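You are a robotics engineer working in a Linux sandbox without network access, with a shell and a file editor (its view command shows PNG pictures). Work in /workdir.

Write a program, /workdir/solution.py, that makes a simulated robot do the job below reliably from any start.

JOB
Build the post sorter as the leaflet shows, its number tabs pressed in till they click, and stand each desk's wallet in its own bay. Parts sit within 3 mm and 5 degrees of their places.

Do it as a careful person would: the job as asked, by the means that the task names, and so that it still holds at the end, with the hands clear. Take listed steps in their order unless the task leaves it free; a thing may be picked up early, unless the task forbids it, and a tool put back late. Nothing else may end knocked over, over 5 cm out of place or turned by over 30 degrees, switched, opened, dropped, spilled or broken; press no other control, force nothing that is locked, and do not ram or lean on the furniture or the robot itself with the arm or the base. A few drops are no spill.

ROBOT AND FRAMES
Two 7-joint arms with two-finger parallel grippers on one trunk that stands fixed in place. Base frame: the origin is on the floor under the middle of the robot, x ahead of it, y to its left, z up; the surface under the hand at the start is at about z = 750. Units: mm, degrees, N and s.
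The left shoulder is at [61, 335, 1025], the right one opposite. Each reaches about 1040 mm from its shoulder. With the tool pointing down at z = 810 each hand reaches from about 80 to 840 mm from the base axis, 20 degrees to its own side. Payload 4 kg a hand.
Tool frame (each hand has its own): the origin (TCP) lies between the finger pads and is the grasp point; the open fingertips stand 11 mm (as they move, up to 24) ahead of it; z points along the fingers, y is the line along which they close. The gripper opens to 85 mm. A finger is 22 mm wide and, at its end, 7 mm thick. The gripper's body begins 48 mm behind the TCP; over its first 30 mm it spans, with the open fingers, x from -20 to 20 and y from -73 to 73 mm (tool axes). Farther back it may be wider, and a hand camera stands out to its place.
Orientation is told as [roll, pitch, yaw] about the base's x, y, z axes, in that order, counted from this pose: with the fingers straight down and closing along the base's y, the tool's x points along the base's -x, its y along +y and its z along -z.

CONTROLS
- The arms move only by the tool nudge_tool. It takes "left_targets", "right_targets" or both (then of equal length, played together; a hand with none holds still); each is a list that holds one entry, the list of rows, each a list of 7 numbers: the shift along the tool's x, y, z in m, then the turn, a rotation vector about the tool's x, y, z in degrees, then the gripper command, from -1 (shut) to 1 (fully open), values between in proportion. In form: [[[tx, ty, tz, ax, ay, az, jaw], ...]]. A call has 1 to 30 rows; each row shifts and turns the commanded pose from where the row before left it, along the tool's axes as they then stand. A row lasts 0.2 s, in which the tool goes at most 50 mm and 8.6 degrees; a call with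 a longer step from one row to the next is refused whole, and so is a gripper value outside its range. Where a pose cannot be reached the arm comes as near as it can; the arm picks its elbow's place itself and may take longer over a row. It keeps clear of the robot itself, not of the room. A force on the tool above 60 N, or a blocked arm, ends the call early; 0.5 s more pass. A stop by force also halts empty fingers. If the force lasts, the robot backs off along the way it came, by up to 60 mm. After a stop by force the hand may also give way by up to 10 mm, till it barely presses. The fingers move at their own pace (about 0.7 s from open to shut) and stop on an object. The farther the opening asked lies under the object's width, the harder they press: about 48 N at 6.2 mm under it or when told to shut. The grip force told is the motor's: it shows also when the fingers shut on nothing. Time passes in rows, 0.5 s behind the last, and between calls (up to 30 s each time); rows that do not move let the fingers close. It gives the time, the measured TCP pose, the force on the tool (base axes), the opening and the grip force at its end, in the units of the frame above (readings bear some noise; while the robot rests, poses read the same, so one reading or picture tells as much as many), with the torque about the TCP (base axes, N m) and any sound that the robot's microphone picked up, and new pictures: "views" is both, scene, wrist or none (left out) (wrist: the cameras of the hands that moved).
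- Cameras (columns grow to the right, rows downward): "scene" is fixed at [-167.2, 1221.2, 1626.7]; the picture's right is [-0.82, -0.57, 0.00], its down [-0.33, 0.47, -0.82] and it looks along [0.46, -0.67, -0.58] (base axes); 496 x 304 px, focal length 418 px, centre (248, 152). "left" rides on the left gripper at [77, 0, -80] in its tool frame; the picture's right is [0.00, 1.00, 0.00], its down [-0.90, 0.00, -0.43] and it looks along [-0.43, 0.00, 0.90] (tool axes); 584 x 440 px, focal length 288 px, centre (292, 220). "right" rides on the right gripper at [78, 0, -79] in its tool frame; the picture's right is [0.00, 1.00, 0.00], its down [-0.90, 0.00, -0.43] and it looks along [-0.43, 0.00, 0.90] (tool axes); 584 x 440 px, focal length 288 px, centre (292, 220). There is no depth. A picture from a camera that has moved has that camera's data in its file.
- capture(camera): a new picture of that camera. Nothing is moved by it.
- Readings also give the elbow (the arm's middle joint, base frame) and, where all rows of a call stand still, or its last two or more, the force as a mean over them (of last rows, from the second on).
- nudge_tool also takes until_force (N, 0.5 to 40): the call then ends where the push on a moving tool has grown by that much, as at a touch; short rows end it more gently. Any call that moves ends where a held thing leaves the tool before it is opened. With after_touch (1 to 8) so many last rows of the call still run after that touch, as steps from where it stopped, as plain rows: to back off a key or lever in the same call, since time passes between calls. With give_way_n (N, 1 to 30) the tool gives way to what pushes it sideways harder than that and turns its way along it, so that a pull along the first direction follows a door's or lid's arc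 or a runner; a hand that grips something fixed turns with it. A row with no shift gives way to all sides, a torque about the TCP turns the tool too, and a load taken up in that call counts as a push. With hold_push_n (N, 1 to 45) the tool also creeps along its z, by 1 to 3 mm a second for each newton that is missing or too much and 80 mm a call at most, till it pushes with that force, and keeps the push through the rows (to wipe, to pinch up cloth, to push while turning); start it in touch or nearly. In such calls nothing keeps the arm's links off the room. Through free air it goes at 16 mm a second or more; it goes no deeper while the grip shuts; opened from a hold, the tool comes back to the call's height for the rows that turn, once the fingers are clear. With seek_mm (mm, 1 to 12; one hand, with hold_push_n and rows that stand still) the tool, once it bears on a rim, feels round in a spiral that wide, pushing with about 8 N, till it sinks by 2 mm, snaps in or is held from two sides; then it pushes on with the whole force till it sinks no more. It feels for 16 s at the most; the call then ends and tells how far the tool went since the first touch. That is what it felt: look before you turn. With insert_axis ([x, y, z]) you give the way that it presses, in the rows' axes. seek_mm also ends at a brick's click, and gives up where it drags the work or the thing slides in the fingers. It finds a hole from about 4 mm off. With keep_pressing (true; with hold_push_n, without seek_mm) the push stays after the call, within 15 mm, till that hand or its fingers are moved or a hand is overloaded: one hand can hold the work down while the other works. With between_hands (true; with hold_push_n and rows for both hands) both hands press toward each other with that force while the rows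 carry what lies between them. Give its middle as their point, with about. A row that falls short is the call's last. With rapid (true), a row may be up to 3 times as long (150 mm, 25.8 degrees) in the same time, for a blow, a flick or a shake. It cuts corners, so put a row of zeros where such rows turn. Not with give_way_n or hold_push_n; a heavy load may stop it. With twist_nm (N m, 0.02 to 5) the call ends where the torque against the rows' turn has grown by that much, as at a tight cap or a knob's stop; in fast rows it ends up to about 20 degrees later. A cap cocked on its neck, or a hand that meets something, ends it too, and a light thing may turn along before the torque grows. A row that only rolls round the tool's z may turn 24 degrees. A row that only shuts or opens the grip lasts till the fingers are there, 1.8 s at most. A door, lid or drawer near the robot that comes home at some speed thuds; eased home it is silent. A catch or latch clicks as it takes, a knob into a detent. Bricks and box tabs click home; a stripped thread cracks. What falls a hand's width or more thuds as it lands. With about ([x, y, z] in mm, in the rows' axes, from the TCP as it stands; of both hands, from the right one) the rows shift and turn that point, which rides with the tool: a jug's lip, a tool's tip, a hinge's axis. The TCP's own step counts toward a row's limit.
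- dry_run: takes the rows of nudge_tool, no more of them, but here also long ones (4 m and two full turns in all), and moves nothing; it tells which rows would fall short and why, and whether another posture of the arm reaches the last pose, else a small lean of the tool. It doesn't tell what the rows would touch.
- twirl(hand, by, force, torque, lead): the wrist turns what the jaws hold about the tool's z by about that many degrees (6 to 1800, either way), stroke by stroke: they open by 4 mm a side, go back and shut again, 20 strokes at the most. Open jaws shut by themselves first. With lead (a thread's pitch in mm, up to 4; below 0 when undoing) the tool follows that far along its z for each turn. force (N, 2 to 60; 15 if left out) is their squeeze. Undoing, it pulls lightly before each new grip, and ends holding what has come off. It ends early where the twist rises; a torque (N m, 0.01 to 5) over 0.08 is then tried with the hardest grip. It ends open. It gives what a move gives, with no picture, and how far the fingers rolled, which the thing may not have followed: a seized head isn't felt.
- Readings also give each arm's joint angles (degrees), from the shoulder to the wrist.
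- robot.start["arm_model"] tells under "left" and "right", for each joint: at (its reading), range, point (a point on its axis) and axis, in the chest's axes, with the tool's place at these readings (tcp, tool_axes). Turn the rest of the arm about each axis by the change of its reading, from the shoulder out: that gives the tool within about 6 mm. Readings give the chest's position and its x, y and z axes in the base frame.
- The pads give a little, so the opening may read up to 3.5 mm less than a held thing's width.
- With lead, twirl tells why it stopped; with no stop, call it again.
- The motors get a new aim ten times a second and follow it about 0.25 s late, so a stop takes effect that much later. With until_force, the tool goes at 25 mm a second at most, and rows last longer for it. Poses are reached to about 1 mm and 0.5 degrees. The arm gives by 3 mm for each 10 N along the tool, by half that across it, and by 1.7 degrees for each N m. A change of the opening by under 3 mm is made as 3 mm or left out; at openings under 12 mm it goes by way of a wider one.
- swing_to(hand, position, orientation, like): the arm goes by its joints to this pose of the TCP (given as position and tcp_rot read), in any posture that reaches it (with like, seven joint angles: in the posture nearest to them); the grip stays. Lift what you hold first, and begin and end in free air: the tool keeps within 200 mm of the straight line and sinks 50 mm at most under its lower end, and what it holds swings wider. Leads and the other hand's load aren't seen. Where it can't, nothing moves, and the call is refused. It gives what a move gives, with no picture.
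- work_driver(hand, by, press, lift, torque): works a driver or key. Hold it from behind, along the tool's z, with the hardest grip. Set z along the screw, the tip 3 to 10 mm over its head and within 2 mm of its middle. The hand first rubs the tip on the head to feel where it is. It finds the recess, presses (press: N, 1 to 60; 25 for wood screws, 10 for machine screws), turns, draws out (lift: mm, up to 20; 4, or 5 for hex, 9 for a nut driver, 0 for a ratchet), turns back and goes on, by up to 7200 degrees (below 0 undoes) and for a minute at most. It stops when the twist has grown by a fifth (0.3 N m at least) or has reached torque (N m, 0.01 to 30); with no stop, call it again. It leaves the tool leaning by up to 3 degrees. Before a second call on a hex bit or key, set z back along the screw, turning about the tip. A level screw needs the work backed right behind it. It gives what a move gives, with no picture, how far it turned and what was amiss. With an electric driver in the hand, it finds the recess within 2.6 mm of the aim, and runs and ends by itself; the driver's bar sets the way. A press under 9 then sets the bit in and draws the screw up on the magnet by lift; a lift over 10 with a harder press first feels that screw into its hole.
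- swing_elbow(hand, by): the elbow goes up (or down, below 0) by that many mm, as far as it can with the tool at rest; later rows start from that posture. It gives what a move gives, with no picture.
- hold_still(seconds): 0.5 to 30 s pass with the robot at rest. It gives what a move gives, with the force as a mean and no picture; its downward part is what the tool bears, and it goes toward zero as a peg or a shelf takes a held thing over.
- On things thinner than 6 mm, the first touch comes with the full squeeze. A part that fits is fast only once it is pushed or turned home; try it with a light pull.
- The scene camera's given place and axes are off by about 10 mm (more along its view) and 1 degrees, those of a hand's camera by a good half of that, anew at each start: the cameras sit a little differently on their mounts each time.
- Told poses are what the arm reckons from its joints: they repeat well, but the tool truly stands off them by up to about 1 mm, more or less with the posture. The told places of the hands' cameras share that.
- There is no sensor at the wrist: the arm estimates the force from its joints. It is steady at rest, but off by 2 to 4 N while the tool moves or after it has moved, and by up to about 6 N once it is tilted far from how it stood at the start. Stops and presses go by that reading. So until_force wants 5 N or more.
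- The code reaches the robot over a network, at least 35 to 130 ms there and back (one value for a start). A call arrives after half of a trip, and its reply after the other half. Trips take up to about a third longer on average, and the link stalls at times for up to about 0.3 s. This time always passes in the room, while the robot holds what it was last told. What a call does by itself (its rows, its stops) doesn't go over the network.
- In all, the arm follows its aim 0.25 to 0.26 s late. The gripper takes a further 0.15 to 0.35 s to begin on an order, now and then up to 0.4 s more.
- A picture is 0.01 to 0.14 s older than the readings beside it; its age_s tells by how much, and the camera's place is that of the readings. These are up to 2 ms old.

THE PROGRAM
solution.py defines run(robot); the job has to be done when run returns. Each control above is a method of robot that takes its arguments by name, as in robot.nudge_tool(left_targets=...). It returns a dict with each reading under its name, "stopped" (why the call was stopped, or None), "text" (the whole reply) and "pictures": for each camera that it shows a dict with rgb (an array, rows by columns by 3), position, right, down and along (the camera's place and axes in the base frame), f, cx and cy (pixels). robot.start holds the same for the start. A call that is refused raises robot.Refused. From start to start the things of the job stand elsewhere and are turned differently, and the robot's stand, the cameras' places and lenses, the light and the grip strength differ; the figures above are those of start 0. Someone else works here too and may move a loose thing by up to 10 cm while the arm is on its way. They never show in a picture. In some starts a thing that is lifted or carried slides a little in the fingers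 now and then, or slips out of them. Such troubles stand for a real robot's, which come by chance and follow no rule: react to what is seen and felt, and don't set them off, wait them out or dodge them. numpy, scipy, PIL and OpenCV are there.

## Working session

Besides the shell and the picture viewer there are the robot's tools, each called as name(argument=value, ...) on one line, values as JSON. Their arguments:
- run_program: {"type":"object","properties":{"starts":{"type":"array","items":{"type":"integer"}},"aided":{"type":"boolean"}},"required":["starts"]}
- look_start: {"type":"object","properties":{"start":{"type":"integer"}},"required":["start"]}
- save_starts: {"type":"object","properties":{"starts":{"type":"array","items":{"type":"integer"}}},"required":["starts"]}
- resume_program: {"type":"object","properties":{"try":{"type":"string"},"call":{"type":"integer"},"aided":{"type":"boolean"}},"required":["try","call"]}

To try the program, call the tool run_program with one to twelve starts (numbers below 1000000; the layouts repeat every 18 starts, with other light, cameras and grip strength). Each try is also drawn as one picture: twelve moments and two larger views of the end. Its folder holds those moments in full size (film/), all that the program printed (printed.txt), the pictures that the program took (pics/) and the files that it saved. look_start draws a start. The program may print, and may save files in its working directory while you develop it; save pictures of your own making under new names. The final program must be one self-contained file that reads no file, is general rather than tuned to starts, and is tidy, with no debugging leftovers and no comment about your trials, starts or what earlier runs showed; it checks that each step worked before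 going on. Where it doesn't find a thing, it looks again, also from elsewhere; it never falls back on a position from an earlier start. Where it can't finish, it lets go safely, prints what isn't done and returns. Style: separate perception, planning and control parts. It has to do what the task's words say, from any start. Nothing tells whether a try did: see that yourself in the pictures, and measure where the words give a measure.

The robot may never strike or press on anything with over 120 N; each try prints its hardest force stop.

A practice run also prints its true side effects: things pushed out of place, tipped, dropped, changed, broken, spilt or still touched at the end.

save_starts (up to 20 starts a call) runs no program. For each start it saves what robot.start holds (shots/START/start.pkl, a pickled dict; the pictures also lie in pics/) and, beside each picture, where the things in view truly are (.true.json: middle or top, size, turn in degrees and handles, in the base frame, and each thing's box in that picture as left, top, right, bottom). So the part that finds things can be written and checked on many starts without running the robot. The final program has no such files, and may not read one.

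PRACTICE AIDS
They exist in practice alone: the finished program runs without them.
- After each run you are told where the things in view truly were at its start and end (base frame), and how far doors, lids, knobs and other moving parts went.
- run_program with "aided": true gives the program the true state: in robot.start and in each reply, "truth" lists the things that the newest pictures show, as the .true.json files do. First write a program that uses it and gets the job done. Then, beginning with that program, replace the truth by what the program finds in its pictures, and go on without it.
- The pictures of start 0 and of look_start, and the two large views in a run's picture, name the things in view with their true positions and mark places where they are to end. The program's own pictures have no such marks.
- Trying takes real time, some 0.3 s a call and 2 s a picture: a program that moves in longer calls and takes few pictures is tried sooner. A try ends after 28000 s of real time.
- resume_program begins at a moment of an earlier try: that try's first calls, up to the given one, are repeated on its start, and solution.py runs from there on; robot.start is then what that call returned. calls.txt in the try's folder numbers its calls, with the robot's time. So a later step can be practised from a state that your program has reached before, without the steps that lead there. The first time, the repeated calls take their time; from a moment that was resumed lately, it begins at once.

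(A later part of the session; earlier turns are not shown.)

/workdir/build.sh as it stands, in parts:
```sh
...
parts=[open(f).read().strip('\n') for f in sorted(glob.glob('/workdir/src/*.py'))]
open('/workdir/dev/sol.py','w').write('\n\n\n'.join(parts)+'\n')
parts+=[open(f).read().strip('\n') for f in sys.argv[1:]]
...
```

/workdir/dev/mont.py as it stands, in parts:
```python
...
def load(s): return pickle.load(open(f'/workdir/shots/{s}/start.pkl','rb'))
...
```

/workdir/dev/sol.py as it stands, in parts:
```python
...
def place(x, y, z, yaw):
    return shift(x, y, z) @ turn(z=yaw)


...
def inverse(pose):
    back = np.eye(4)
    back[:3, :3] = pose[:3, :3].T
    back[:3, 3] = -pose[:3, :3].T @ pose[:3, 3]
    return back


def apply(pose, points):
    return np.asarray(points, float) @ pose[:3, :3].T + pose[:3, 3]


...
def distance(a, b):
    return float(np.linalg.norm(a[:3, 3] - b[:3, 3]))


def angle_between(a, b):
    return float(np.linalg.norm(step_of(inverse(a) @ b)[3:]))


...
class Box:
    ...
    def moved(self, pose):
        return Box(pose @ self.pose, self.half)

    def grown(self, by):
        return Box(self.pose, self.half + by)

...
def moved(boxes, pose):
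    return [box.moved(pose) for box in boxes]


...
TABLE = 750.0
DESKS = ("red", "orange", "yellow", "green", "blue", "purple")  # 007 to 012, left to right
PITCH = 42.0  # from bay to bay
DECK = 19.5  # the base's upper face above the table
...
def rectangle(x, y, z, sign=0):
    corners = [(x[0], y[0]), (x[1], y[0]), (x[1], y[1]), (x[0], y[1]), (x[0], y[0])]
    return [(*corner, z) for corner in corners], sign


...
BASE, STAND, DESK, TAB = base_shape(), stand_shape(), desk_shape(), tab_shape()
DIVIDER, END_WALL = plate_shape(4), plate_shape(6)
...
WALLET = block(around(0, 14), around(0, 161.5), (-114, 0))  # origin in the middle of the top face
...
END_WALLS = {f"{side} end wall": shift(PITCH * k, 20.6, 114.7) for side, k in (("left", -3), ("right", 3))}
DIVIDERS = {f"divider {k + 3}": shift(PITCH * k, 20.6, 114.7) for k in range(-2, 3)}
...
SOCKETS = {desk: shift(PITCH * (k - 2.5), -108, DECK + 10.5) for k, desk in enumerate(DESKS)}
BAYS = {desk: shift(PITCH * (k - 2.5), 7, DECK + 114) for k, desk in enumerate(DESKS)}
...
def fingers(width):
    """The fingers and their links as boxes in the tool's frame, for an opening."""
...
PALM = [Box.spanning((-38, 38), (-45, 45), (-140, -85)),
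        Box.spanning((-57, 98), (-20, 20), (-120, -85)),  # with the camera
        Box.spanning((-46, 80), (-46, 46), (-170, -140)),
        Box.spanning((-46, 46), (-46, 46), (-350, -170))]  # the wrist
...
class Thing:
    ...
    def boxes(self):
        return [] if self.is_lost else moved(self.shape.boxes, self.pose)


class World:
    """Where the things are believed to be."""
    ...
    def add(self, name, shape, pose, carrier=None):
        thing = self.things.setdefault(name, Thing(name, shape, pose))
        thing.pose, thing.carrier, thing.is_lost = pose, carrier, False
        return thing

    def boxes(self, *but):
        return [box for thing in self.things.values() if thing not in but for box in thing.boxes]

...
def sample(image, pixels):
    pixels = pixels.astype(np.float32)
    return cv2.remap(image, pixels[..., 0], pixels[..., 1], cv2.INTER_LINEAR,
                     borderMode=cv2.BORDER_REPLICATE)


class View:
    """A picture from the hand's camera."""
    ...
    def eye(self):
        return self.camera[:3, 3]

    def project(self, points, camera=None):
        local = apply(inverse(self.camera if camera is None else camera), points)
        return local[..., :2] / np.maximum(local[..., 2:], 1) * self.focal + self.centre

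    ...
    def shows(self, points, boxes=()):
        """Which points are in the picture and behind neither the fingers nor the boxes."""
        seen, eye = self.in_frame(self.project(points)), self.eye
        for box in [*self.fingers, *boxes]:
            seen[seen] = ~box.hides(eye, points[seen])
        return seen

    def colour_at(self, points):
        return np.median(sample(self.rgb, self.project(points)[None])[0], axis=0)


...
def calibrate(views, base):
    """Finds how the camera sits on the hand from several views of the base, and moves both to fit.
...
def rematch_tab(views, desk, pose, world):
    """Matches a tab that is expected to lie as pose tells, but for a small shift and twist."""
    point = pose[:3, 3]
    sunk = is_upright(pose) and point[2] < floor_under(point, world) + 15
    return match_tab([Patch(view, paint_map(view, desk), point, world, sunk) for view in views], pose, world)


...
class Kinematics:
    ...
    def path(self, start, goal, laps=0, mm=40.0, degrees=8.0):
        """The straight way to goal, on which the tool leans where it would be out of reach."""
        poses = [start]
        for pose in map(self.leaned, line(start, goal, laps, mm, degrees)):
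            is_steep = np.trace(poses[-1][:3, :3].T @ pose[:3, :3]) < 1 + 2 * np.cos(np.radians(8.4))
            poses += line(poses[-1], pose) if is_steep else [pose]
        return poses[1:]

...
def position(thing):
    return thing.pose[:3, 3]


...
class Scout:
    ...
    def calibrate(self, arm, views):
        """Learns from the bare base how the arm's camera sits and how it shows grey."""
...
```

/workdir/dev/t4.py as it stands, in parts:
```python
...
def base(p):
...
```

run_program(starts=[94,95,96,97,98,99,100,101,102,103,104,105])

```text
start 94: the program ran to its end; ended at 1056 s after 628 calls; force stops 0; side effects: none; picture: runs/042_start94/film.png
truly, at the start (base frame, mm): sorter base middle [629.0, 326.0, 766.0], turned 2.0 degrees; bay divider middle [602.0, 695.0, 809.0], turned -92.0 degrees; end wall middle [602.0, 662.0, 809.0], turned -92.0 degrees; bay divider middle [601.0, 629.0, 809.0], turned -92.0 degrees; bay divider middle [600.0, 596.0, 809.0], turned -92.0 degrees; end wall middle [599.0, 563.0, 809.0], turned -92.0 degrees; bay divider middle [598.0, 530.0, 809.0], turned -92.0 degrees; bay divider middle [597.0, 497.0, 809.0], turned -92.0 degrees; comb rail middle [406.0, 594.0, 763.0], turned -90.0 degrees; red post wallet middle [707.0, -43.0, 811.0], turned -92.0 degrees; orange post wallet middle [705.0, -119.0, 811.0], turned -92.0 degrees; yellow post wallet middle [712.0, 70.0, 811.0], turned -92.0 degrees; green post wallet middle [706.0, -81.0, 811.0], turned -92.0 degrees; blue post wallet middle [710.0, 32.0, 811.0], turned -92.0 degrees; purple post wallet middle [709.0, -6.0, 811.0], turned -92.0 degrees; red number tab middle [510.0, -101.0, 757.0], turned -166.0 degrees
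truly, at the end (base frame, mm): sorter base middle [629.0, 325.0, 766.0], turned 2.0 degrees; bay divider middle [545.0, 343.0, 811.0], turned 2.0 degrees; end wall middle [755.0, 351.0, 811.0], turned 2.0 degrees; bay divider middle [587.0, 345.0, 811.0], turned 2.0 degrees; bay divider middle [671.0, 348.0, 811.0], turned 2.0 degrees; end wall middle [503.0, 342.0, 811.0], turned 2.0 degrees; bay divider middle [629.0, 346.0, 811.0], turned 2.0 degrees; bay divider middle [713.0, 349.0, 811.0], turned 2.0 degrees; comb rail middle [626.0, 429.0, 862.0], turned -178.0 degrees; red post wallet middle [524.0, 329.0, 827.0], turned 2.0 degrees; orange post wallet middle [566.0, 331.0, 827.0], turned 2.0 degrees; yellow post wallet middle [608.0, 332.0, 827.0], turned -178.0 degrees; green post wallet middle [652.0, 332.0, 827.0], turned -178.0 degrees; blue post wallet middle [692.0, 334.0, 827.0], turned -178.0 degrees; purple post wallet middle [735.0, 337.0, 827.0], turned 2.0 degrees; red number tab middle [528.0, 214.0, 777.0], turned 2.0 degrees
The sorter is built and filled.

start 95: the program ran to its end; ended at 1074 s after 636 calls; force stops 0; side effects: none; picture: runs/042_start95/film.png
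truly, at the start (base frame, mm): sorter base middle [481.0, 229.0, 766.0], turned -95.0 degrees; bay divider middle [561.0, 635.0, 809.0], turned -84.0 degrees; end wall middle [564.0, 602.0, 809.0], turned -84.0 degrees; bay divider middle [568.0, 569.0, 809.0], turned -84.0 degrees; bay divider middle [571.0, 536.0, 809.0], turned -84.0 degrees; end wall middle [575.0, 503.0, 809.0], turned -84.0 degrees; bay divider middle [578.0, 470.0, 809.0], turned -84.0 degrees; bay divider middle [581.0, 438.0, 809.0], turned -84.0 degrees; comb rail middle [392.0, 570.0, 763.0], turned -82.0 degrees; red post wallet middle [565.0, -133.0, 811.0], turned -111.0 degrees; orange post wallet middle [538.0, -204.0, 811.0], turned -111.0 degrees; yellow post wallet middle [605.0, -26.0, 811.0], turned -111.0 degrees; green post wallet middle [551.0, -168.0, 811.0], turned -111.0 degrees; blue post wallet middle [592.0, -62.0, 811.0], turned -111.0 degrees; purple post wallet middle [578.0, -97.0, 811.0], turned -111.0 degrees; red number tab middle [274.0, -48.0, 757.0], turned -61.0 degrees
truly, at the end (base frame, mm): sorter base middle [481.0, 229.0, 766.0], turned -95.0 degrees; end wall middle [512.0, 353.0, 811.0], turned -95.0 degrees; bay divider middle [505.0, 269.0, 811.0], turned -95.0 degrees; bay divider middle [498.0, 185.0, 811.0], turned -95.0 degrees; end wall middle [491.0, 102.0, 811.0], turned -95.0 degrees; bay divider middle [502.0, 227.0, 811.0], turned -95.0 degrees; bay divider middle [495.0, 144.0, 811.0], turned -95.0 degrees; comb rail middle [584.0, 221.0, 862.0], turned -95.0 degrees; red post wallet middle [497.0, 333.0, 827.0], turned -95.0 degrees; orange post wallet middle [493.0, 290.0, 827.0], turned -95.0 degrees; yellow post wallet middle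 [490.0, 249.0, 827.0], turned -95.0 degrees; green post wallet middle [487.0, 208.0, 827.0], turned -95.0 degrees; blue post wallet middle [483.0, 166.0, 827.0], turned -95.0 degrees; purple post wallet middle [480.0, 124.0, 827.0], turned -95.0 degrees; green number tab middle [372.0, 217.0, 777.0], turned -95.0 degrees; blue number tab middle [368.0, 175.0, 777.0], turned -95.0 degrees
The sorter is built and filled.

start 96: the program ran to its end; ended at 1543 s after 834 calls; force stops 0; side effects: none; picture: runs/042_start96/film.png
truly, at the start (base frame, mm): sorter base middle [456.0, 283.0, 766.0], turned -79.0 degrees; bay divider middle [462.0, 734.0, 809.0], turned -91.0 degrees; end wall middle [461.0, 701.0, 809.0], turned -91.0 degrees; bay divider middle [460.0, 668.0, 809.0], turned -91.0 degrees; bay divider middle [459.0, 635.0, 809.0], turned -91.0 degrees; end wall middle [459.0, 602.0, 809.0], turned -91.0 degrees; bay divider middle [458.0, 569.0, 809.0], turned -91.0 degrees; bay divider middle [457.0, 536.0, 809.0], turned -91.0 degrees; comb rail middle [283.0, 623.0, 763.0], turned -99.0 degrees; red post wallet middle [507.0, -29.0, 811.0], turned -88.0 degrees; orange post wallet middle [510.0, -105.0, 811.0], turned -88.0 degrees; yellow post wallet middle [502.0, 85.0, 811.0], turned -88.0 degrees; green post wallet middle [508.0, -67.0, 811.0], turned -88.0 degrees; blue post wallet middle [504.0, 47.0, 811.0], turned -88.0 degrees; purple post wallet middle [505.0, 9.0, 811.0], turned -88.0 degrees; red number tab middle [281.0, 145.0, 757.0], turned -132.0 degrees
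truly, at the end (base frame, mm): sorter base middle [456.0, 282.0, 766.0], turned -79.0 degrees; bay divider middle [469.0, 327.0, 811.0], turned -79.0 degrees; end wall middle [502.0, 163.0, 811.0], turned -79.0 degrees; bay divider middle [460.0, 369.0, 811.0], turned -79.0 degrees; bay divider middle [493.0, 204.0, 811.0], turned -79.0 degrees; end wall middle [452.0, 410.0, 811.0], turned -79.0 degrees; bay divider middle [485.0, 245.0, 811.0], turned -79.0 degrees; bay divider middle [477.0, 286.0, 811.0], turned -79.0 degrees; comb rail middle [558.0, 302.0, 862.0], turned -79.0 degrees; red post wallet middle [442.0, 387.0, 827.0], turned -78.0 degrees; orange post wallet middle [451.0, 345.0, 827.0], turned -78.0 degrees; yellow post wallet middle [459.0, 304.0, 827.0], turned -78.0 degrees; green post wallet middle [468.0, 263.0, 827.0], turned -78.0 degrees; blue post wallet middle [476.0, 223.0, 827.0], turned -79.0 degrees; purple post wallet middle [484.0, 182.0, 827.0], turned -78.0 degrees; red number tab middle [330.0, 364.0, 777.0], turned 101.0 degrees
left end wall: the left end wall slipped out of the fingers
divider 1: the divider 1 slipped out of the fingers
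rail: the rail is not where it was
yellow tab: the yellow tab slipped out of the fingers
purple tab: the purple tab slipped out of the fingers
The sorter is built and filled.

start 97: the program ran to its end; ended at 1096 s after 650 calls; force stops 0; side effects: none; picture: runs/042_start97/film.png
truly, at the start (base frame, mm): sorter base middle [465.0, 349.0, 766.0], turned 9.0 degrees; bay divider middle [506.0, 755.0, 809.0], turned -68.0 degrees; end wall middle [518.0, 724.0, 809.0], turned -68.0 degrees; bay divider middle [530.0, 694.0, 809.0], turned -68.0 degrees; bay divider middle [543.0, 663.0, 809.0], turned -68.0 degrees; end wall middle [555.0, 632.0, 809.0], turned -68.0 degrees; bay divider middle [567.0, 602.0, 809.0], turned -68.0 degrees; bay divider middle [580.0, 571.0, 809.0], turned -68.0 degrees; comb rail middle [359.0, 660.0, 763.0], turned -94.0 degrees; red post wallet middle [675.0, 32.0, 811.0], turned -90.0 degrees; orange post wallet middle [675.0, -44.0, 811.0], turned -90.0 degrees; yellow post wallet middle [674.0, 146.0, 811.0], turned -90.0 degrees; green post wallet middle [675.0, -6.0, 811.0], turned -90.0 degrees; blue post wallet middle [674.0, 108.0, 811.0], turned -90.0 degrees; purple post wallet middle [674.0, 70.0, 811.0], turned -90.0 degrees; red number tab middle [404.0, -110.0, 757.0], turned -148.0 degrees
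truly, at the end (base frame, mm): sorter base middle [465.0, 349.0, 766.0], turned 9.0 degrees; bay divider middle [378.0, 357.0, 811.0], turned 9.0 degrees; end wall middle [337.0, 350.0, 811.0], turned 9.0 degrees; bay divider middle [461.0, 370.0, 811.0], turned 9.0 degrees; bay divider middle [420.0, 363.0, 811.0], turned 9.0 degrees; end wall middle [586.0, 389.0, 811.0], turned 9.0 degrees; bay divider middle [503.0, 376.0, 811.0], turned 9.0 degrees; bay divider middle [544.0, 383.0, 811.0], turned 9.0 degrees; comb rail middle [449.0, 452.0, 862.0], turned -171.0 degrees; red post wallet middle [361.0, 341.0, 827.0], turned -171.0 degrees; orange post wallet middle [401.0, 346.0, 827.0], turned -171.0 degrees; yellow post wallet middle [443.0, 353.0, 827.0], turned -171.0 degrees; green post wallet middle [485.0, 358.0, 827.0], turned 9.0 degrees; blue post wallet middle [526.0, 366.0, 827.0], turned -171.0 degrees; purple post wallet middle [567.0, 373.0, 827.0], turned -171.0 degrees; red number tab middle [377.0, 226.0, 777.0], turned -171.0 degrees
yellow tab: the yellow tab is not where it was
The sorter is built and filled.

start 98: the program ran to its end; ended at 1012 s after 589 calls; force stops 0; side effects: none; picture: runs/042_start98/film.png
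truly, at the start (base frame, mm): sorter base middle [471.0, 239.0, 766.0], turned -90.0 degrees; bay divider middle [517.0, 649.0, 809.0], turned -94.0 degrees; end wall middle [514.0, 616.0, 809.0], turned -94.0 degrees; bay divider middle [512.0, 583.0, 809.0], turned -94.0 degrees; bay divider middle [509.0, 550.0, 809.0], turned -94.0 degrees; end wall middle [507.0, 517.0, 809.0], turned -94.0 degrees; bay divider middle [504.0, 484.0, 809.0], turned -94.0 degrees; bay divider middle [501.0, 452.0, 809.0], turned -94.0 degrees; comb rail middle [350.0, 541.0, 763.0], turned -81.0 degrees; red post wallet middle [567.0, -85.0, 811.0], turned -76.0 degrees; orange post wallet middle [585.0, -158.0, 811.0], turned -76.0 degrees; yellow post wallet middle [539.0, 26.0, 811.0], turned -76.0 degrees; green post wallet middle [576.0, -121.0, 811.0], turned -76.0 degrees; blue post wallet middle [548.0, -11.0, 811.0], turned -76.0 degrees; purple post wallet middle [557.0, -48.0, 811.0], turned -76.0 degrees; red number tab middle [307.0, 154.0, 757.0], turned 161.0 degrees
truly, at the end (base frame, mm): sorter base middle [471.0, 239.0, 766.0], turned -90.0 degrees; bay divider middle [493.0, 323.0, 811.0], turned -90.0 degrees; end wall middle [493.0, 365.0, 811.0], turned -90.0 degrees; bay divider middle [492.0, 281.0, 811.0], turned -90.0 degrees; bay divider middle [492.0, 239.0, 811.0], turned -90.0 degrees; end wall middle [491.0, 113.0, 811.0], turned -90.0 degrees; bay divider middle [492.0, 197.0, 811.0], turned -90.0 degrees; bay divider middle [492.0, 155.0, 811.0], turned -90.0 degrees; comb rail middle [575.0, 238.0, 862.0], turned -90.0 degrees; red post wallet middle [478.0, 343.0, 827.0], turned -90.0 degrees; orange post wallet middle [478.0, 302.0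, 827.0], turned -90.0 degrees; yellow post wallet middle [477.0, 260.0, 827.0], turned -90.0 degrees; green post wallet middle [476.0, 218.0, 827.0], turned -90.0 degrees; blue post wallet middle [478.0, 175.0, 827.0], turned -90.0 degrees; purple post wallet middle [477.0, 135.0, 827.0], turned -90.0 degrees; red number tab middle [364.0, 344.0, 777.0], turned 89.0 degrees
The sorter is built and filled.

start 99: the program ran to its end; ended at 1338 s after 760 calls; force stops 0; side effects: none; picture: runs/042_start99/film.png
truly, at the start (base frame, mm): sorter base middle [562.0, 339.0, 766.0], turned -171.0 degrees; bay divider middle [501.0, 741.0, 809.0], turned -62.0 degrees; end wall middle [516.0, 711.0, 809.0], turned -62.0 degrees; bay divider middle [531.0, 682.0, 809.0], turned -62.0 degrees; bay divider middle [547.0, 653.0, 809.0], turned -62.0 degrees; end wall middle [562.0, 624.0, 809.0], turned -62.0 degrees; bay divider middle [578.0, 595.0, 809.0], turned -62.0 degrees; bay divider middle [593.0, 566.0, 809.0], turned -62.0 degrees; comb rail middle [330.0, 618.0, 763.0], turned 106.0 degrees; red post wallet middle [642.0, 55.0, 811.0], turned -86.0 degrees; orange post wallet middle [647.0, -21.0, 811.0], turned -86.0 degrees; yellow post wallet middle [633.0, 169.0, 811.0], turned -86.0 degrees; green post wallet middle [644.0, 17.0, 811.0], turned -86.0 degrees; blue post wallet middle [636.0, 131.0, 811.0], turned -86.0 degrees; purple post wallet middle [639.0, 93.0, 811.0], turned -86.0 degrees; red number tab middle [718.0, -95.0, 757.0], turned 132.0 degrees
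truly, at the end (base frame, mm): sorter base middle [562.0, 339.0, 766.0], turned -171.0 degrees; bay divider middle [648.0, 333.0, 811.0], turned -171.0 degrees; bay divider middle [607.0, 326.0, 811.0], turned -171.0 degrees; bay divider middle [565.0, 319.0, 811.0], turned -171.0 degrees; end wall middle [441.0, 299.0, 811.0], turned -171.0 degrees; bay divider middle [524.0, 312.0, 811.0], turned -171.0 degrees; bay divider middle [482.0, 306.0, 811.0], turned -171.0 degrees; comb rail middle [579.0, 237.0, 862.0], turned -171.0 degrees; red post wallet middle [666.0, 349.0, 827.0], turned -171.0 degrees; orange post wallet middle [624.0, 343.0, 827.0], turned -171.0 degrees; yellow post wallet middle [582.0, 338.0, 827.0], turned -171.0 degrees; green post wallet middle [543.0, 330.0, 827.0], turned -171.0 degrees; blue post wallet middle [502.0, 324.0, 827.0], turned -171.0 degrees; purple post wallet middle [460.0, 317.0, 827.0], turned -171.0 degrees; red number tab middle [649.0, 463.0, 777.0], turned -171.0 degrees; orange number tab middle [607.0, 456.0, 777.0], turned 9.0 degrees
red tab: there is no way to take the red tab
red tab: there is no way to take the red tab
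red tab: there is no way to take the red tab
The sorter is built and filled.

start 100: the program ran to its end; ended at 1127 s after 640 calls; force stops 0; side effects: none; picture: runs/042_start100/film.png
truly, at the start (base frame, mm): sorter base middle [443.0, 341.0, 766.0], turned -81.0 degrees; bay divider middle [456.0, 750.0, 809.0], turned -75.0 degrees; end wall middle [465.0, 718.0, 809.0], turned -75.0 degrees; bay divider middle [473.0, 686.0, 809.0], turned -75.0 degrees; bay divider middle [482.0, 654.0, 809.0], turned -75.0 degrees; end wall middle [490.0, 622.0, 809.0], turned -75.0 degrees; bay divider middle [499.0, 590.0, 809.0], turned -75.0 degrees; bay divider middle [507.0, 558.0, 809.0], turned -75.0 degrees; comb rail middle [299.0, 628.0, 763.0], turned -98.0 degrees; red post wallet middle [583.0, 38.0, 811.0], turned -73.0 degrees; orange post wallet middle [605.0, -35.0, 811.0], turned -73.0 degrees; yellow post wallet middle [550.0, 147.0, 811.0], turned -73.0 degrees; green post wallet middle [594.0, 1.0, 811.0], turned -73.0 degrees; blue post wallet middle [561.0, 110.0, 811.0], turned -73.0 degrees; purple post wallet middle [572.0, 74.0, 811.0], turned -73.0 degrees; orange number tab middle [283.0, 195.0, 757.0], turned -28.0 degrees
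truly, at the end (base frame, mm): sorter base middle [443.0, 341.0, 766.0], turned -81.0 degrees; bay divider middle [451.0, 428.0, 811.0], turned -81.0 degrees; end wall middle [444.0, 469.0, 811.0], turned -81.0 degrees; bay divider middle [457.0, 386.0, 811.0], turned -81.0 degrees; bay divider middle [464.0, 345.0, 811.0], turned -81.0 degrees; end wall middle [483.0, 220.0, 811.0], turned -81.0 degrees; bay divider middle [470.0, 303.0, 811.0], turned -81.0 degrees; bay divider middle [476.0, 262.0, 811.0], turned -81.0 degrees; comb rail middle [545.0, 357.0, 862.0], turned -81.0 degrees; red post wallet middle [433.0, 445.0, 827.0], turned -81.0 degrees; orange post wallet middle [439.0, 404.0, 827.0], turned -81.0 degrees; yellow post wallet middle [447.0, 363.0, 827.0], turned -81.0 degrees; green post wallet middle [453.0, 322.0, 827.0], turned -81.0 degrees; blue post wallet middle [460.0, 280.0, 827.0], turned -81.0 degrees; purple post wallet middle [468.0, 240.0, 827.0], turned -81.0 degrees; red number tab middle [320.0, 429.0, 777.0], turned 99.0 degrees
The sorter is built and filled.

start 101: the program ran to its end; ended at 1164 s after 674 calls; force stops 0; side effects: none; picture: runs/042_start101/film.png
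truly, at the start (base frame, mm): sorter base middle [442.0, 249.0, 766.0], turned -96.0 degrees; bay divider middle [511.0, 666.0, 809.0], turned -112.0 degrees; end wall middle [498.0, 636.0, 809.0], turned -112.0 degrees; bay divider middle [486.0, 605.0, 809.0], turned -112.0 degrees; bay divider middle [474.0, 574.0, 809.0], turned -112.0 degrees; end wall middle [461.0, 544.0, 809.0], turned -112.0 degrees; bay divider middle [449.0, 513.0, 809.0], turned -112.0 degrees; bay divider middle [437.0, 483.0, 809.0], turned -112.0 degrees; comb rail middle [247.0, 567.0, 763.0], turned 79.0 degrees; red post wallet middle [544.0, -86.0, 811.0], turned -66.0 degrees; orange post wallet middle [574.0, -155.0, 811.0], turned -66.0 degrees; yellow post wallet middle [497.0, 18.0, 811.0], turned -66.0 degrees; green post wallet middle [559.0, -121.0, 811.0], turned -66.0 degrees; blue post wallet middle [513.0, -16.0, 811.0], turned -66.0 degrees; purple post wallet middle [528.0, -51.0, 811.0], turned -66.0 degrees; red number tab middle [232.0, -70.0, 757.0], turned 38.0 degrees
truly, at the end (base frame, mm): sorter base middle [442.0, 248.0, 766.0], turned -96.0 degrees; bay divider middle [471.0, 330.0, 811.0], turned -95.0 degrees; end wall middle [451.0, 121.0, 811.0], turned -95.0 degrees; bay divider middle [459.0, 205.0, 811.0], turned -95.0 degrees; bay divider middle [467.0, 288.0, 811.0], turned -95.0 degrees; end wall middle [475.0, 372.0, 811.0], turned -95.0 degrees; bay divider middle [455.0, 163.0, 811.0], turned -95.0 degrees; bay divider middle [462.0, 247.0, 811.0], turned -95.0 degrees; comb rail middle [545.0, 239.0, 862.0], turned 85.0 degrees; red post wallet middle [460.0, 352.0, 827.0], turned -95.0 degrees; orange post wallet middle [454.0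, 310.0, 827.0], turned -95.0 degrees; yellow post wallet middle [451.0, 269.0, 827.0], turned -96.0 degrees; green post wallet middle [444.0, 228.0, 827.0], turned -95.0 degrees; blue post wallet middle [443.0, 185.0, 827.0], turned -95.0 degrees; purple post wallet middle [438.0, 144.0, 827.0], turned -96.0 degrees; red number tab middle [345.0, 363.0, 777.0], turned -96.0 degrees
divider 1: the divider 1 is not where it was
divider 2: the divider 2 is not where it was
divider 5: the divider 5 is not where it was
red wallet: the red wallet is not where it was
The sorter is built and filled.

start 102: the program ran to its end; ended at 1002 s after 544 calls; force stops 0; side effects: none; picture: runs/042_start102/film.png
truly, at the start (base frame, mm): sorter base middle [554.0, 271.0, 766.0], turned -94.0 degrees; bay divider middle [618.0, 707.0, 809.0], turned -109.0 degrees; end wall middle [608.0, 675.0, 809.0], turned -109.0 degrees; bay divider middle [597.0, 644.0, 809.0], turned -109.0 degrees; bay divider middle [587.0, 613.0, 809.0], turned -109.0 degrees; end wall middle [576.0, 582.0, 809.0], turned -109.0 degrees; bay divider middle [565.0, 550.0, 809.0], turned -109.0 degrees; bay divider middle [555.0, 519.0, 809.0], turned -109.0 degrees; comb rail middle [407.0, 487.0, 763.0], turned 86.0 degrees; red post wallet middle [598.0, -77.0, 811.0], turned -81.0 degrees; orange post wallet middle [609.0, -152.0, 811.0], turned -81.0 degrees; yellow post wallet middle [580.0, 36.0, 811.0], turned -81.0 degrees; green post wallet middle [603.0, -115.0, 811.0], turned -81.0 degrees; blue post wallet middle [586.0, -2.0, 811.0], turned -81.0 degrees; purple post wallet middle [592.0, -39.0, 811.0], turned -81.0 degrees; red number tab middle [311.0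, -47.0, 757.0], turned 171.0 degrees
truly, at the end (base frame, mm): sorter base middle [554.0, 271.0, 766.0], turned -94.0 degrees; bay divider middle [580.0, 354.0, 811.0], turned -93.0 degrees; end wall middle [583.0, 396.0, 811.0], turned -93.0 degrees; bay divider middle [578.0, 312.0, 811.0], turned -93.0 degrees; bay divider middle [575.0, 270.0, 811.0], turned -93.0 degrees; end wall middle [567.0, 144.0, 811.0], turned -94.0 degrees; bay divider middle [572.0, 228.0, 811.0], turned -94.0 degrees; bay divider middle [570.0, 186.0, 811.0], turned -94.0 degrees; comb rail middle [658.0, 265.0, 862.0], turned 86.0 degrees; red post wallet middle [568.0, 375.0, 827.0], turned -93.0 degrees; orange post wallet middle [566.0, 333.0, 827.0], turned -94.0 degrees; yellow post wallet middle [562.0, 291.0, 827.0], turned -93.0 degrees; green post wallet middle [560.0, 250.0, 827.0], turned -94.0 degrees; blue post wallet middle [558.0, 208.0, 827.0], turned -93.0 degrees; purple post wallet middle [554.0, 166.0, 827.0], turned -93.0 degrees; red number tab middle [453.0, 383.0, 777.0], turned 86.0 degrees
The sorter is built and filled.

start 103: the program ran to its end; ended at 1182 s after 667 calls; force stops 0; side effects: none; picture: runs/042_start103/film.png
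truly, at the start (base frame, mm): sorter base middle [460.0, 236.0, 766.0], turned -9.0 degrees; bay divider middle [599.0, 607.0, 809.0], turned -72.0 degrees; end wall middle [609.0, 575.0, 809.0], turned -72.0 degrees; bay divider middle [619.0, 544.0, 809.0], turned -72.0 degrees; bay divider middle [629.0, 513.0, 809.0], turned -72.0 degrees; end wall middle [639.0, 481.0, 809.0], turned -72.0 degrees; bay divider middle [650.0, 450.0, 809.0], turned -72.0 degrees; bay divider middle [660.0, 418.0, 809.0], turned -72.0 degrees; comb rail middle [440.0, 593.0, 763.0], turned 75.0 degrees; red post wallet middle [547.0, -134.0, 811.0], turned -98.0 degrees; orange post wallet middle [537.0, -209.0, 811.0], turned -98.0 degrees; yellow post wallet middle [562.0, -21.0, 811.0], turned -98.0 degrees; green post wallet middle [542.0, -172.0, 811.0], turned -98.0 degrees; blue post wallet middle [557.0, -59.0, 811.0], turned -98.0 degrees; purple post wallet middle [552.0, -96.0, 811.0], turned -98.0 degrees; red number tab middle [351.0, 75.0, 757.0], turned -92.0 degrees
truly, at the end (base frame, mm): sorter base middle [460.0, 236.0, 766.0], turned -9.0 degrees; bay divider middle [421.0, 262.0, 811.0], turned -9.0 degrees; end wall middle [338.0, 275.0, 811.0], turned -9.0 degrees; bay divider middle [380.0, 269.0, 811.0], turned -9.0 degrees; bay divider middle [463.0, 256.0, 811.0], turned -9.0 degrees; end wall middle [588.0, 237.0, 811.0], turned -9.0 degrees; bay divider middle [505.0, 250.0, 811.0], turned -9.0 degrees; bay divider middle [546.0, 243.0, 811.0], turned -9.0 degrees; comb rail middle [476.0, 338.0, 862.0], turned -9.0 degrees; red post wallet middle [359.0, 258.0, 827.0], turned -9.0 degrees; orange post wallet middle [400.0, 251.0, 827.0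], turned -8.0 degrees; yellow post wallet middle [441.0, 244.0, 827.0], turned -9.0 degrees; green post wallet middle [481.0, 238.0, 827.0], turned -9.0 degrees; blue post wallet middle [525.0, 232.0, 827.0], turned -9.0 degrees; purple post wallet middle [565.0, 226.0, 827.0], turned -8.0 degrees; red number tab middle [339.0, 145.0, 777.0], turned 171.0 degrees
orange wallet: the orange wallet is not seen in its place
yellow wallet: the yellow wallet is not seen in its place
The sorter is built and filled.

start 104: the program ran to its end; ended at 1266 s after 668 calls; force stops 0; side effects: none; picture: runs/042_start104/film.png
truly, at the start (base frame, mm): sorter base middle [596.0, 281.0, 766.0], turned 79.0 degrees; bay divider middle [656.0, 673.0, 809.0], turned -97.0 degrees; end wall middle [652.0, 640.0, 809.0], turned -97.0 degrees; bay divider middle [648.0, 608.0, 809.0], turned -97.0 degrees; bay divider middle [644.0, 575.0, 809.0], turned -97.0 degrees; end wall middle [639.0, 542.0, 809.0], turned -97.0 degrees; bay divider middle [635.0, 510.0, 809.0], turned -97.0 degrees; bay divider middle [631.0, 477.0, 809.0], turned -97.0 degrees; comb rail middle [442.0, 637.0, 763.0], turned 92.0 degrees; red post wallet middle [595.0, -36.0, 811.0], turned -88.0 degrees; orange post wallet middle [597.0, -112.0, 811.0], turned -88.0 degrees; yellow post wallet middle [592.0, 77.0, 811.0], turned -88.0 degrees; green post wallet middle [596.0, -74.0, 811.0], turned -88.0 degrees; blue post wallet middle [593.0, 40.0, 811.0], turned -88.0 degrees; purple post wallet middle [594.0, 2.0, 811.0], turned -88.0 degrees; red number tab middle [343.0, 47.0, 757.0], turned 122.0 degrees
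truly, at the end (base frame, mm): sorter base middle [596.0, 281.0, 766.0], turned 79.0 degrees; bay divider middle [559.0, 202.0, 811.0], turned 79.0 degrees; end wall middle [601.0, 408.0, 811.0], turned 79.0 degrees; bay divider middle [568.0, 244.0, 811.0], turned 79.0 degrees; bay divider middle [576.0, 285.0, 811.0], turned 79.0 degrees; end wall middle [551.0, 161.0, 811.0], turned 79.0 degrees; bay divider middle [584.0, 326.0, 811.0], turned 79.0 degrees; bay divider middle [592.0, 367.0, 811.0], turned 79.0 degrees; comb rail middle [495.0, 301.0, 862.0], turned 79.0 degrees; red post wallet middle [568.0, 179.0, 827.0], turned -101.0 degrees; orange post wallet middle [576.0, 221.0, 827.0], turned -101.0 degrees; yellow post wallet middle [585.0, 261.0, 827.0], turned -101.0 degrees; green post wallet middle [594.0, 302.0, 827.0], turned -102.0 degrees; blue post wallet middle [600.0, 343.0, 827.0], turned -101.0 degrees; purple post wallet middle [610.0, 384.0, 827.0], turned -102.0 degrees; red number tab middle [682.0, 156.0, 777.0], turned 79.0 degrees
yellow tab: the yellow tab is not where it was
The sorter is built and filled.

start 105: the program ran to its end; ended at 1378 s after 761 calls; force stops 0; side effects: none; picture: runs/042_start105/film.png
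truly, at the start (base frame, mm): sorter base middle [472.0, 252.0, 766.0], turned -95.0 degrees; bay divider middle [550.0, 666.0, 809.0], turned -117.0 degrees; end wall middle [535.0, 637.0, 809.0], turned -117.0 degrees; bay divider middle [520.0, 608.0, 809.0], turned -117.0 degrees; bay divider middle [504.0, 578.0, 809.0], turned -117.0 degrees; end wall middle [489.0, 549.0, 809.0], turned -117.0 degrees; bay divider middle [474.0, 520.0, 809.0], turned -117.0 degrees; bay divider middle [459.0, 490.0, 809.0], turned -117.0 degrees; comb rail middle [300.0, 689.0, 763.0], turned 104.0 degrees; red post wallet middle [540.0, -74.0, 811.0], turned -83.0 degrees; orange post wallet middle [549.0, -149.0, 811.0], turned -83.0 degrees; yellow post wallet middle [527.0, 39.0, 811.0], turned -83.0 degrees; green post wallet middle [544.0, -112.0, 811.0], turned -83.0 degrees; blue post wallet middle [531.0, 2.0, 811.0], turned -83.0 degrees; purple post wallet middle [535.0, -36.0, 811.0], turned -83.0 degrees; red number tab middle [325.0, -224.0, 757.0], turned 26.0 degrees
truly, at the end (base frame, mm): sorter base middle [473.0, 252.0, 766.0], turned -95.0 degrees; bay divider middle [500.0, 334.0, 811.0], turned -95.0 degrees; end wall middle [503.0, 376.0, 811.0], turned -95.0 degrees; bay divider middle [497.0, 293.0, 811.0], turned -95.0 degrees; bay divider middle [490.0, 209.0, 811.0], turned -94.0 degrees; end wall middle [483.0, 125.0, 811.0], turned -95.0 degrees; bay divider middle [493.0, 251.0, 811.0], turned -95.0 degrees; bay divider middle [486.0, 167.0, 811.0], turned -95.0 degrees; comb rail middle [575.0, 244.0, 862.0], turned 85.0 degrees; red post wallet middle [488.0, 355.0, 827.0], turned -95.0 degrees; orange post wallet middle [483.0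, 315.0, 827.0], turned -94.0 degrees; yellow post wallet middle [480.0, 273.0, 827.0], turned -95.0 degrees; green post wallet middle [478.0, 231.0, 827.0], turned -95.0 degrees; blue post wallet middle [473.0, 189.0, 827.0], turned -95.0 degrees; purple post wallet middle [469.0, 147.0, 827.0], turned -95.0 degrees; red number tab middle [373.0, 366.0, 777.0], turned 85.0 degrees
green tab: the green tab slipped out of the fingers
blue tab: the blue tab slipped out of the fingers
blue tab: the blue tab slipped out of the fingers
purple tab: the purple tab is not where it was
The sorter is built and filled.
```

```bash
cd /workdir; ls runs/042_start96 runs/042_start96/film; ls runs/042_start96/pics | tail -30 | tr '\n' ' '; cat dev/tile.py; grep -c snap runs/042_start*/calls.txt | tr '\n' ' '; sed -n 1,6p runs/042_start96/calls.txt; cat runs/042_start96/pics/$(ls runs/042_start96/pics | grep json | tail -1) | head -c 600
```

```text
runs/042_start96:
calls.txt
film
film.png
pics
printed.txt
solution.py

runs/042_start96/film:
00_0s.png
01_44s.png
02_102s.png
03_190s.png
04_268s.png
05_371s.png
06_511s.png
07_711s.png
08_930s.png
09_1153s.png
10_1349s.png
11_1543s.png
811_left.json 811_left.png 818_left.json 818_left.png 824_left.json 824_left.png 828_left.json 828_left.png 835_left.json 835_left.png 841_left.json 841_left.png 844_left.json 844_left.png 851_left.json 851_left.png 857_left.json 857_left.png 860_left.json 860_left.png 867_left.json 867_left.png 874_left.json 874_left.png 877_left.json 877_left.png 884_left.json 884_left.png 890_left.json 890_left.png #!/usr/bin/env python3
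# tile.py out cols scale rot files...
import sys,numpy as np,cv2,os
out,cols,sc,rot=sys.argv[1],int(sys.argv[2]),float(sys.argv[3]),int(sys.argv[4])
ims=[]
for f in sys.argv[5:]:
    crop=None
    if ':' in f: f,c=f.split(':'); crop=list(map(int,c.split(',')))
    im=cv2.imread(f)
    if crop: im=im[crop[1]:crop[3],crop[0]:crop[2]]
    if rot: im=im[::-1,::-1]
    im=cv2.resize(im,None,fx=sc,fy=sc,interpolation=cv2.INTER_CUBIC if sc>=1 else cv2.INTER_AREA)
    cv2.putText(im,os.path.basename(f)[:-4],(4,14),0,0.45,(0,255,255),1)
    ims.append(im)
H=max(i.shape[0] for i in ims);W=max(i.shape[1] for i in ims)
ims=[np.pad(i,((0,H-i.shape[0]),(0,W-i.shape[1]),(0,0))) for i in ims]
while len(ims)%cols: ims.append(np.zeros_like(ims[0]))
cv2.imwrite(out,np.vstack([np.hstack(ims[r:r+cols]) for r in range(0,len(ims),cols)]))
runs/042_start100/calls.txt:0 runs/042_start101/calls.txt:0 runs/042_start102/calls.txt:0 runs/042_start103/calls.txt:0 runs/042_start104/calls.txt:0 runs/042_start105/calls.txt:0 runs/042_start94/calls.txt:0 runs/042_start95/calls.txt:0 runs/042_start96/calls.txt:0 runs/042_start97/calls.txt:0 runs/042_start98/calls.txt:0 runs/042_start99/calls.txt:0 1 1.0 s nudge_tool
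2 8.5 s swing_to
3 14.5 s nudge_tool
4 15.3 s nudge_tool
5 15.4 s capture
6 17.6 s nudge_tool
{"position": [411.7, 168.5, 1017.6], "right": [-0.1986, 0.9801, 0.0052], "down": [0.8861, 0.1773, 0.4282], "along": [0.4187, 0.0897, -0.9037], "f": 287.9, "cx": 292.0, "cy": 220.0, "age_s": 0.111}
```

```bash
cd /workdir && cat > dev/v1.py <<'E'
# v1.py RUN "start:x,y,yaw ..." : tab row at the end, rectified, with nominal outlines and measured offsets
import sys,glob,json; sys.path.insert(0,'/workdir/dev')
from sol import *
run=sys.argv[1]; strips=[]
for item in sys.argv[2].split():
    s,p=item.split(':'); x,y,yaw=map(float,p.split(',')); base=place(x,y,TABLE,yaw)
    sock=[base@SOCKETS[d] for d in DESKS]; top=TAB.boxes[0].half[2]
    P=np.array([apply(q,(0,0,top)) for q in sock])
    block=[b for d in DESKS for b in moved(WALLET.boxes,base@BAYS[d])]+[b for q in (END_WALLS|DIVIDERS).values() for b in moved(END_WALL.boxes,base@q)]
    best=None
    for f in sorted(glob.glob(f'runs/{run}_start{s}/pics/*left.json'),key=lambda f:int(f.split('/')[-1].split('_')[0]))[-22:]:
        pic=json.load(open(f)); pic['rgb']=cv2.imread(f[:-4]+'png')
        v=View(pic,np.eye(4),20,np.eye(4),None)
        R=np.eye(4); R[:3,:3]=np.array([[0,1,0],[-.903,0,-.43],[-.43,0,.903]]).T; R[:3,3]=(77,0,-80); tool=v.told@inverse(R)
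        v.fingers=[b.grown(4) for b in moved(fingers(26)+PALM[:1],tool)]
        sc=v.shows(P,block).sum()-np.linalg.norm(P-v.eye,axis=1).mean()/1000
        if best is None or sc>best[0]: best=sc,v,f
    sc,v,f=best; y0=SOCKETS['red'][1,3]; z=P[0,2]-TABLE; k=2.2
    gx,gy=np.meshgrid(np.arange(-140,140,1/k),np.arange(y0+24,y0-24,-1/k))
    im=sample(v.rgb,v.project(apply(base,np.stack([gx,gy,0*gx+z],-1)))); im=np.clip(im*min(2.2,230/np.percentile(im,99)),0,255).astype(np.uint8)
    h=TAB.boxes[0].half
    for d in DESKS:
        cx=SOCKETS[d][0,3]; cv2.rectangle(im,(int((cx-h[0]+140)*k),int((24-h[1])*k)),(int((cx+h[0]+140)*k),int((24+h[1])*k)),(255,255,255),1)
    cv2.putText(im,f"{s} {f.split('/')[-1][:4]}",(2,12),0,.45,(0,255,255),1); strips.append(np.pad(im,((0,3),(0,3),(0,0))))
if len(strips)%2: strips.append(0*strips[0])
cv2.imwrite('v/a.png',np.vstack([np.hstack(strips[i:i+2]) for i in range(0,len(strips),2)]))
E
python3 dev/v1.py 042 "94:629,325,2 95:481,229,-95 96:456,282,-78.6 97:465,349,9 98:471,239,-90.4 99:562,339,-171 100:443,341,-81 101:442,248,-95.5 102:554,271,-93.6 103:460,236,-8.7 104:596,281,78.6 105:473,252,-94.6" 2>&1 | head
```

```text
(no output)
```

View /workdir/v/a.png

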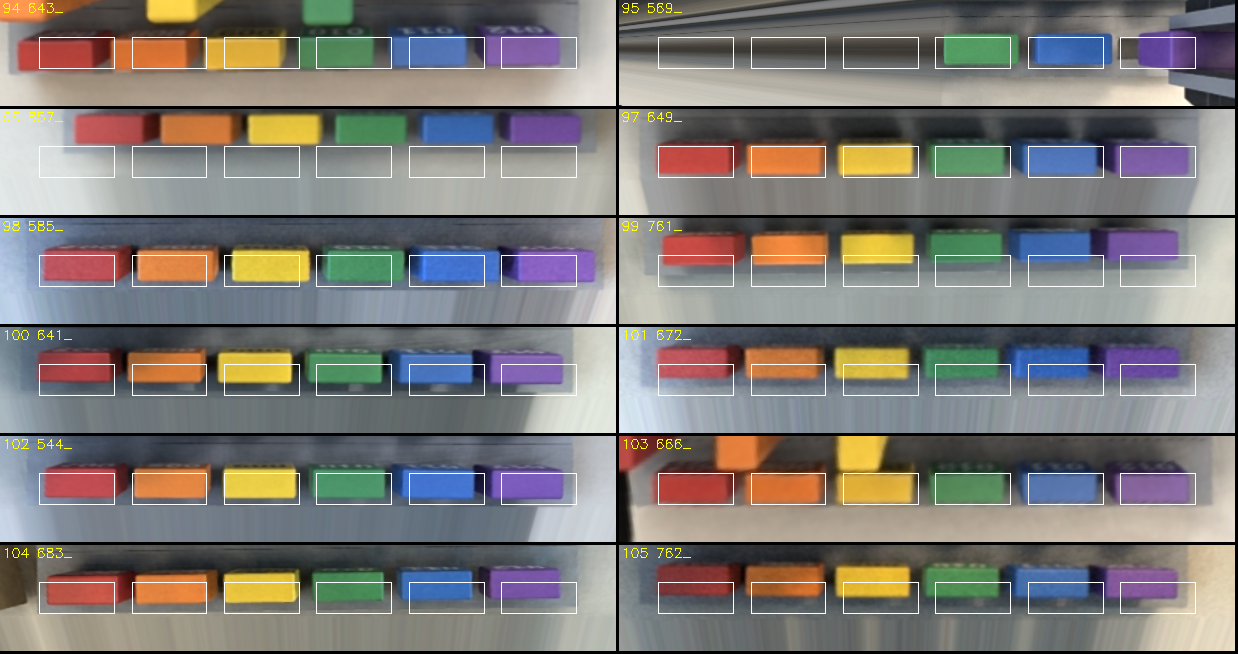

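```bash
cd /workdir && python3 - <<'E'
import cv2,numpy as np,glob
im=cv2.imread('runs/042_start95/film.png'); print(im.shape)
f=sorted(glob.glob('runs/042_start95/film/*.png'))[-1]; a=cv2.imread(f); print(a.shape)
h,w=a.shape[:2]
c=cv2.resize(a[int(.38*h):int(.72*h),int(.42*w):int(.70*w)],None,fx=3.5,fy=3.5,interpolation=cv2.INTER_CUBIC)
cv2.imwrite('v/a.png',c); print(c.shape)
E
```

```text
(1000, 1280, 3)
(400, 640, 3)
(476, 630, 3)
```

View /workdir/v/a.png

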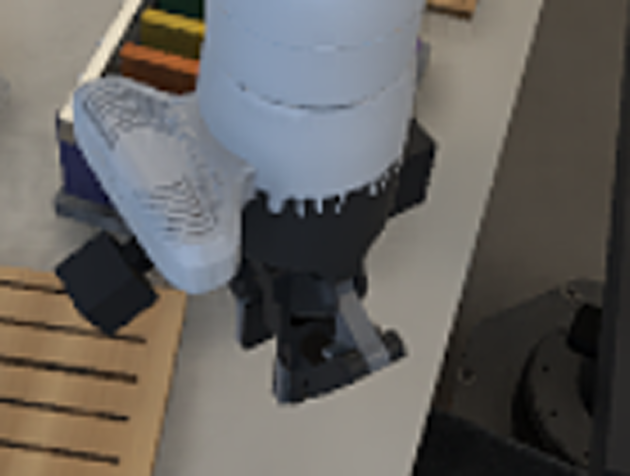

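```bash
cd /workdir && grep -n "def rematch_tab" -A22 src/22_tabs.py | head -40; cat > dev/v2.py <<'E'
# v2.py RUN "start:x,y,yaw ..." : calibrated offsets of all six tabs, from the last pictures
import sys,glob,json; sys.path.insert(0,'/workdir/dev')
from sol import *
run=sys.argv[1]
R=np.eye(4); R[:3,:3]=np.array([[0,1,0],[-.903,0,-.43],[-.43,0,.903]]).T; R[:3,3]=(77,0,-80)
def load(f,mount,grey,w):
    pic=json.load(open(f)); pic['rgb']=cv2.imread(f[:-4]+'png')[...,::-1]
    return View(pic,View(pic,np.eye(4),w,mount,grey).told@inverse(R),w,mount,grey)
for item in sys.argv[2].split():
    s,p=item.split(':'); x,y,yaw=map(float,p.split(',')); w=World(); base=w.add('base',BASE,place(x,y,TABLE,yaw))
    fs=sorted(glob.glob(f'runs/{run}_start{s}/pics/*left.json'),key=lambda f:int(f.split('/')[-1].split('_')[0]))
    mount,grey=np.eye(4),np.ones(3)
    vs=[v for v in (load(f,mount,grey,85) for f in fs[1:13]) if v.shows(apply(base.pose,BASE.points)).mean()>.4]
    vs=calibrate(vs,base); deck=apply(base.pose,[(PITCH*(k-2.5),y,DECK) for k in range(6) for y in (-30,0,30)]); grey[:]=np.median([v.colour_at(deck) for v in vs],axis=0)
    w.add('stand',STAND,place(0,-900,TABLE,0)); w.add('desk',DESK,place(100,-400,TABLE,0))
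    for n,q in (END_WALLS|DIVIDERS).items(): w.add(n,DIVIDER,base.pose@q,base)
    for d in DESKS: w.add(d+' tab',TAB,base.pose@SOCKETS[d],base); w.add(d+' wallet',WALLET,base.pose@BAYS[d],base)
    last=[load(f,mount,grey,26) for f in fs[-18:]]; out=[]
    for d in DESKS:
        t=w[d+' tab']; res=[]
        for v in last:
            if v.shows(apply(t.pose,[(-15,0,13),(0,0,13),(15,0,13)]),w.boxes(t)).all() and np.linalg.norm(v.eye-position(t))<330 and (inverse(v.camera)@t.pose)[2,3]>50:
                res.append(rematch_tab([v],d,t.pose,w))
        if not res: out.append(f'{d[0]} unseen'); continue
        pose,sc=max(res,key=lambda r:r[1]); out.append(f'{d[0]} {distance(pose,t.pose):.1f}mm {angle_between(pose,t.pose):.0f}d {sc:.2f}')
    print(s,' | '.join(out),flush=True)
E
timeout 550 python3 dev/v2.py 042 "95:481,229,-95 94:629,325,2 96:456,282,-78.6 97:465,349,9 98:471,239,-90.4 99:562,339,-171 100:443,341,-81 101:442,248,-95.5 102:554,271,-93.6 103:460,236,-8.7 104:596,281,78.6 105:473,252,-94.6" 2>&1 | head -20
```

```text
160:def rematch_tab(views, desk, pose, world):
161-    """Matches a tab that is expected to lie as pose tells, but for a small shift and twist."""
162-    point = pose[:3, 3]
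163-    sunk = is_upright(pose) and point[2] < floor_under(point, world) + 15
164-    return match_tab([Patch(view, paint_map(view, desk), point, world, sunk) for view in views], pose, world)
165-
166-
167-def study_tab(views, desk, point, world):
168-    """The pose of a tab near a point from views from several sides, however it lies, and how well it fits."""
169-    paints = [paint_map(view, desk) for view in views]
170-    for _ in range(3):
171-        patches = [Patch(view, paint, point, world) for view, paint in zip(views, paints)]
172-        patches = [patch for patch in patches if (patch.paint > 0.5).sum() > 60]
173-        if len(patches) < 2:
174-            return None, 0.0
175-        point = least_squares(lambda point: np.concatenate(
176-            [patch.view.project(point) - patch.middle(patch.paint > 0.5) for patch in patches]), point).x
177-    guesses = [shift(*point) @ turn(z=yaw) @ turn(x=tip) @ turn(y=spin) @ shift(z=3.5)
178-               for tip, step in ((90, 360), (60, 60), (30, 36), (0, 30))
179-               for yaw in range(0, 360, step) for spin in (0, 30, 60)]
180-    guesses.sort(key=lambda pose: -sum(patch.overlap(pose) for patch in patches))
181-    for _ in range(2):  # its outline is nearly square, so the best match is then tried in all four turns
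182-        pose, score = max((match_tab(patches, guess, world, range(6)) for guess in guesses[:4]),
95 r unseen | o unseen | y unseen | g unseen | b unseen | p unseen
94 r 1.0mm 1d 0.88 | o unseen | y unseen | g unseen | b unseen | p unseen
96 r 0.9mm 0d 0.90 | o 1.8mm 2d 0.88 | y 0.7mm 3d 0.87 | g 0.7mm 1d 0.87 | b 2.4mm 1d 0.86 | p 0.2mm 1d 0.93
97 r 0.6mm 0d 0.92 | o 0.5mm 0d 0.84 | y 0.6mm 1d 0.90 | g 0.5mm 1d 0.92 | b unseen | p unseen
98 r 0.8mm 1d 0.88 | o 0.9mm 1d 0.86 | y 0.1mm 0d 0.93 | g 0.5mm 1d 0.89 | b 0.6mm 1d 0.85 | p 0.3mm 0d 0.88
99 r unseen | o unseen | y unseen | g 0.9mm 1d 0.90 | b 0.4mm 1d 0.89 | p 0.4mm 1d 0.93
100 r 1.1mm 2d 0.93 | o 1.0mm 1d 0.88 | y 0.9mm 0d 0.93 | g 0.6mm 0d 0.89 | b 0.8mm 1d 0.85 | p 0.8mm 1d 0.89
101 r 0.8mm 1d 0.81 | o 1.2mm 1d 0.84 | y 0.8mm 1d 0.89 | g 1.0mm 0d 0.90 | b 0.9mm 2d 0.84 | p 1.2mm 1d 0.90
102 r 1.0mm 1d 0.91 | o 0.7mm 1d 0.88 | y 1.0mm 2d 0.89 | g 1.0mm 2d 0.85 | b 0.7mm 3d 0.85 | p 0.9mm 1d 0.87
103 r unseen | o unseen | y unseen | g 2.0mm 3d 0.73 | b 1.2mm 0d 0.88 | p 1.5mm 1d 0.94
104 r unseen | o unseen | y unseen | g unseen | b unseen | p unseen
105 r 0.6mm 1d 0.89 | o 0.6mm 1d 0.88 | y 0.8mm 1d 0.87 | g 0.9mm 1d 0.88 | b 2.9mm 4d 0.69 | p 2.3mm 1d 0.86
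```

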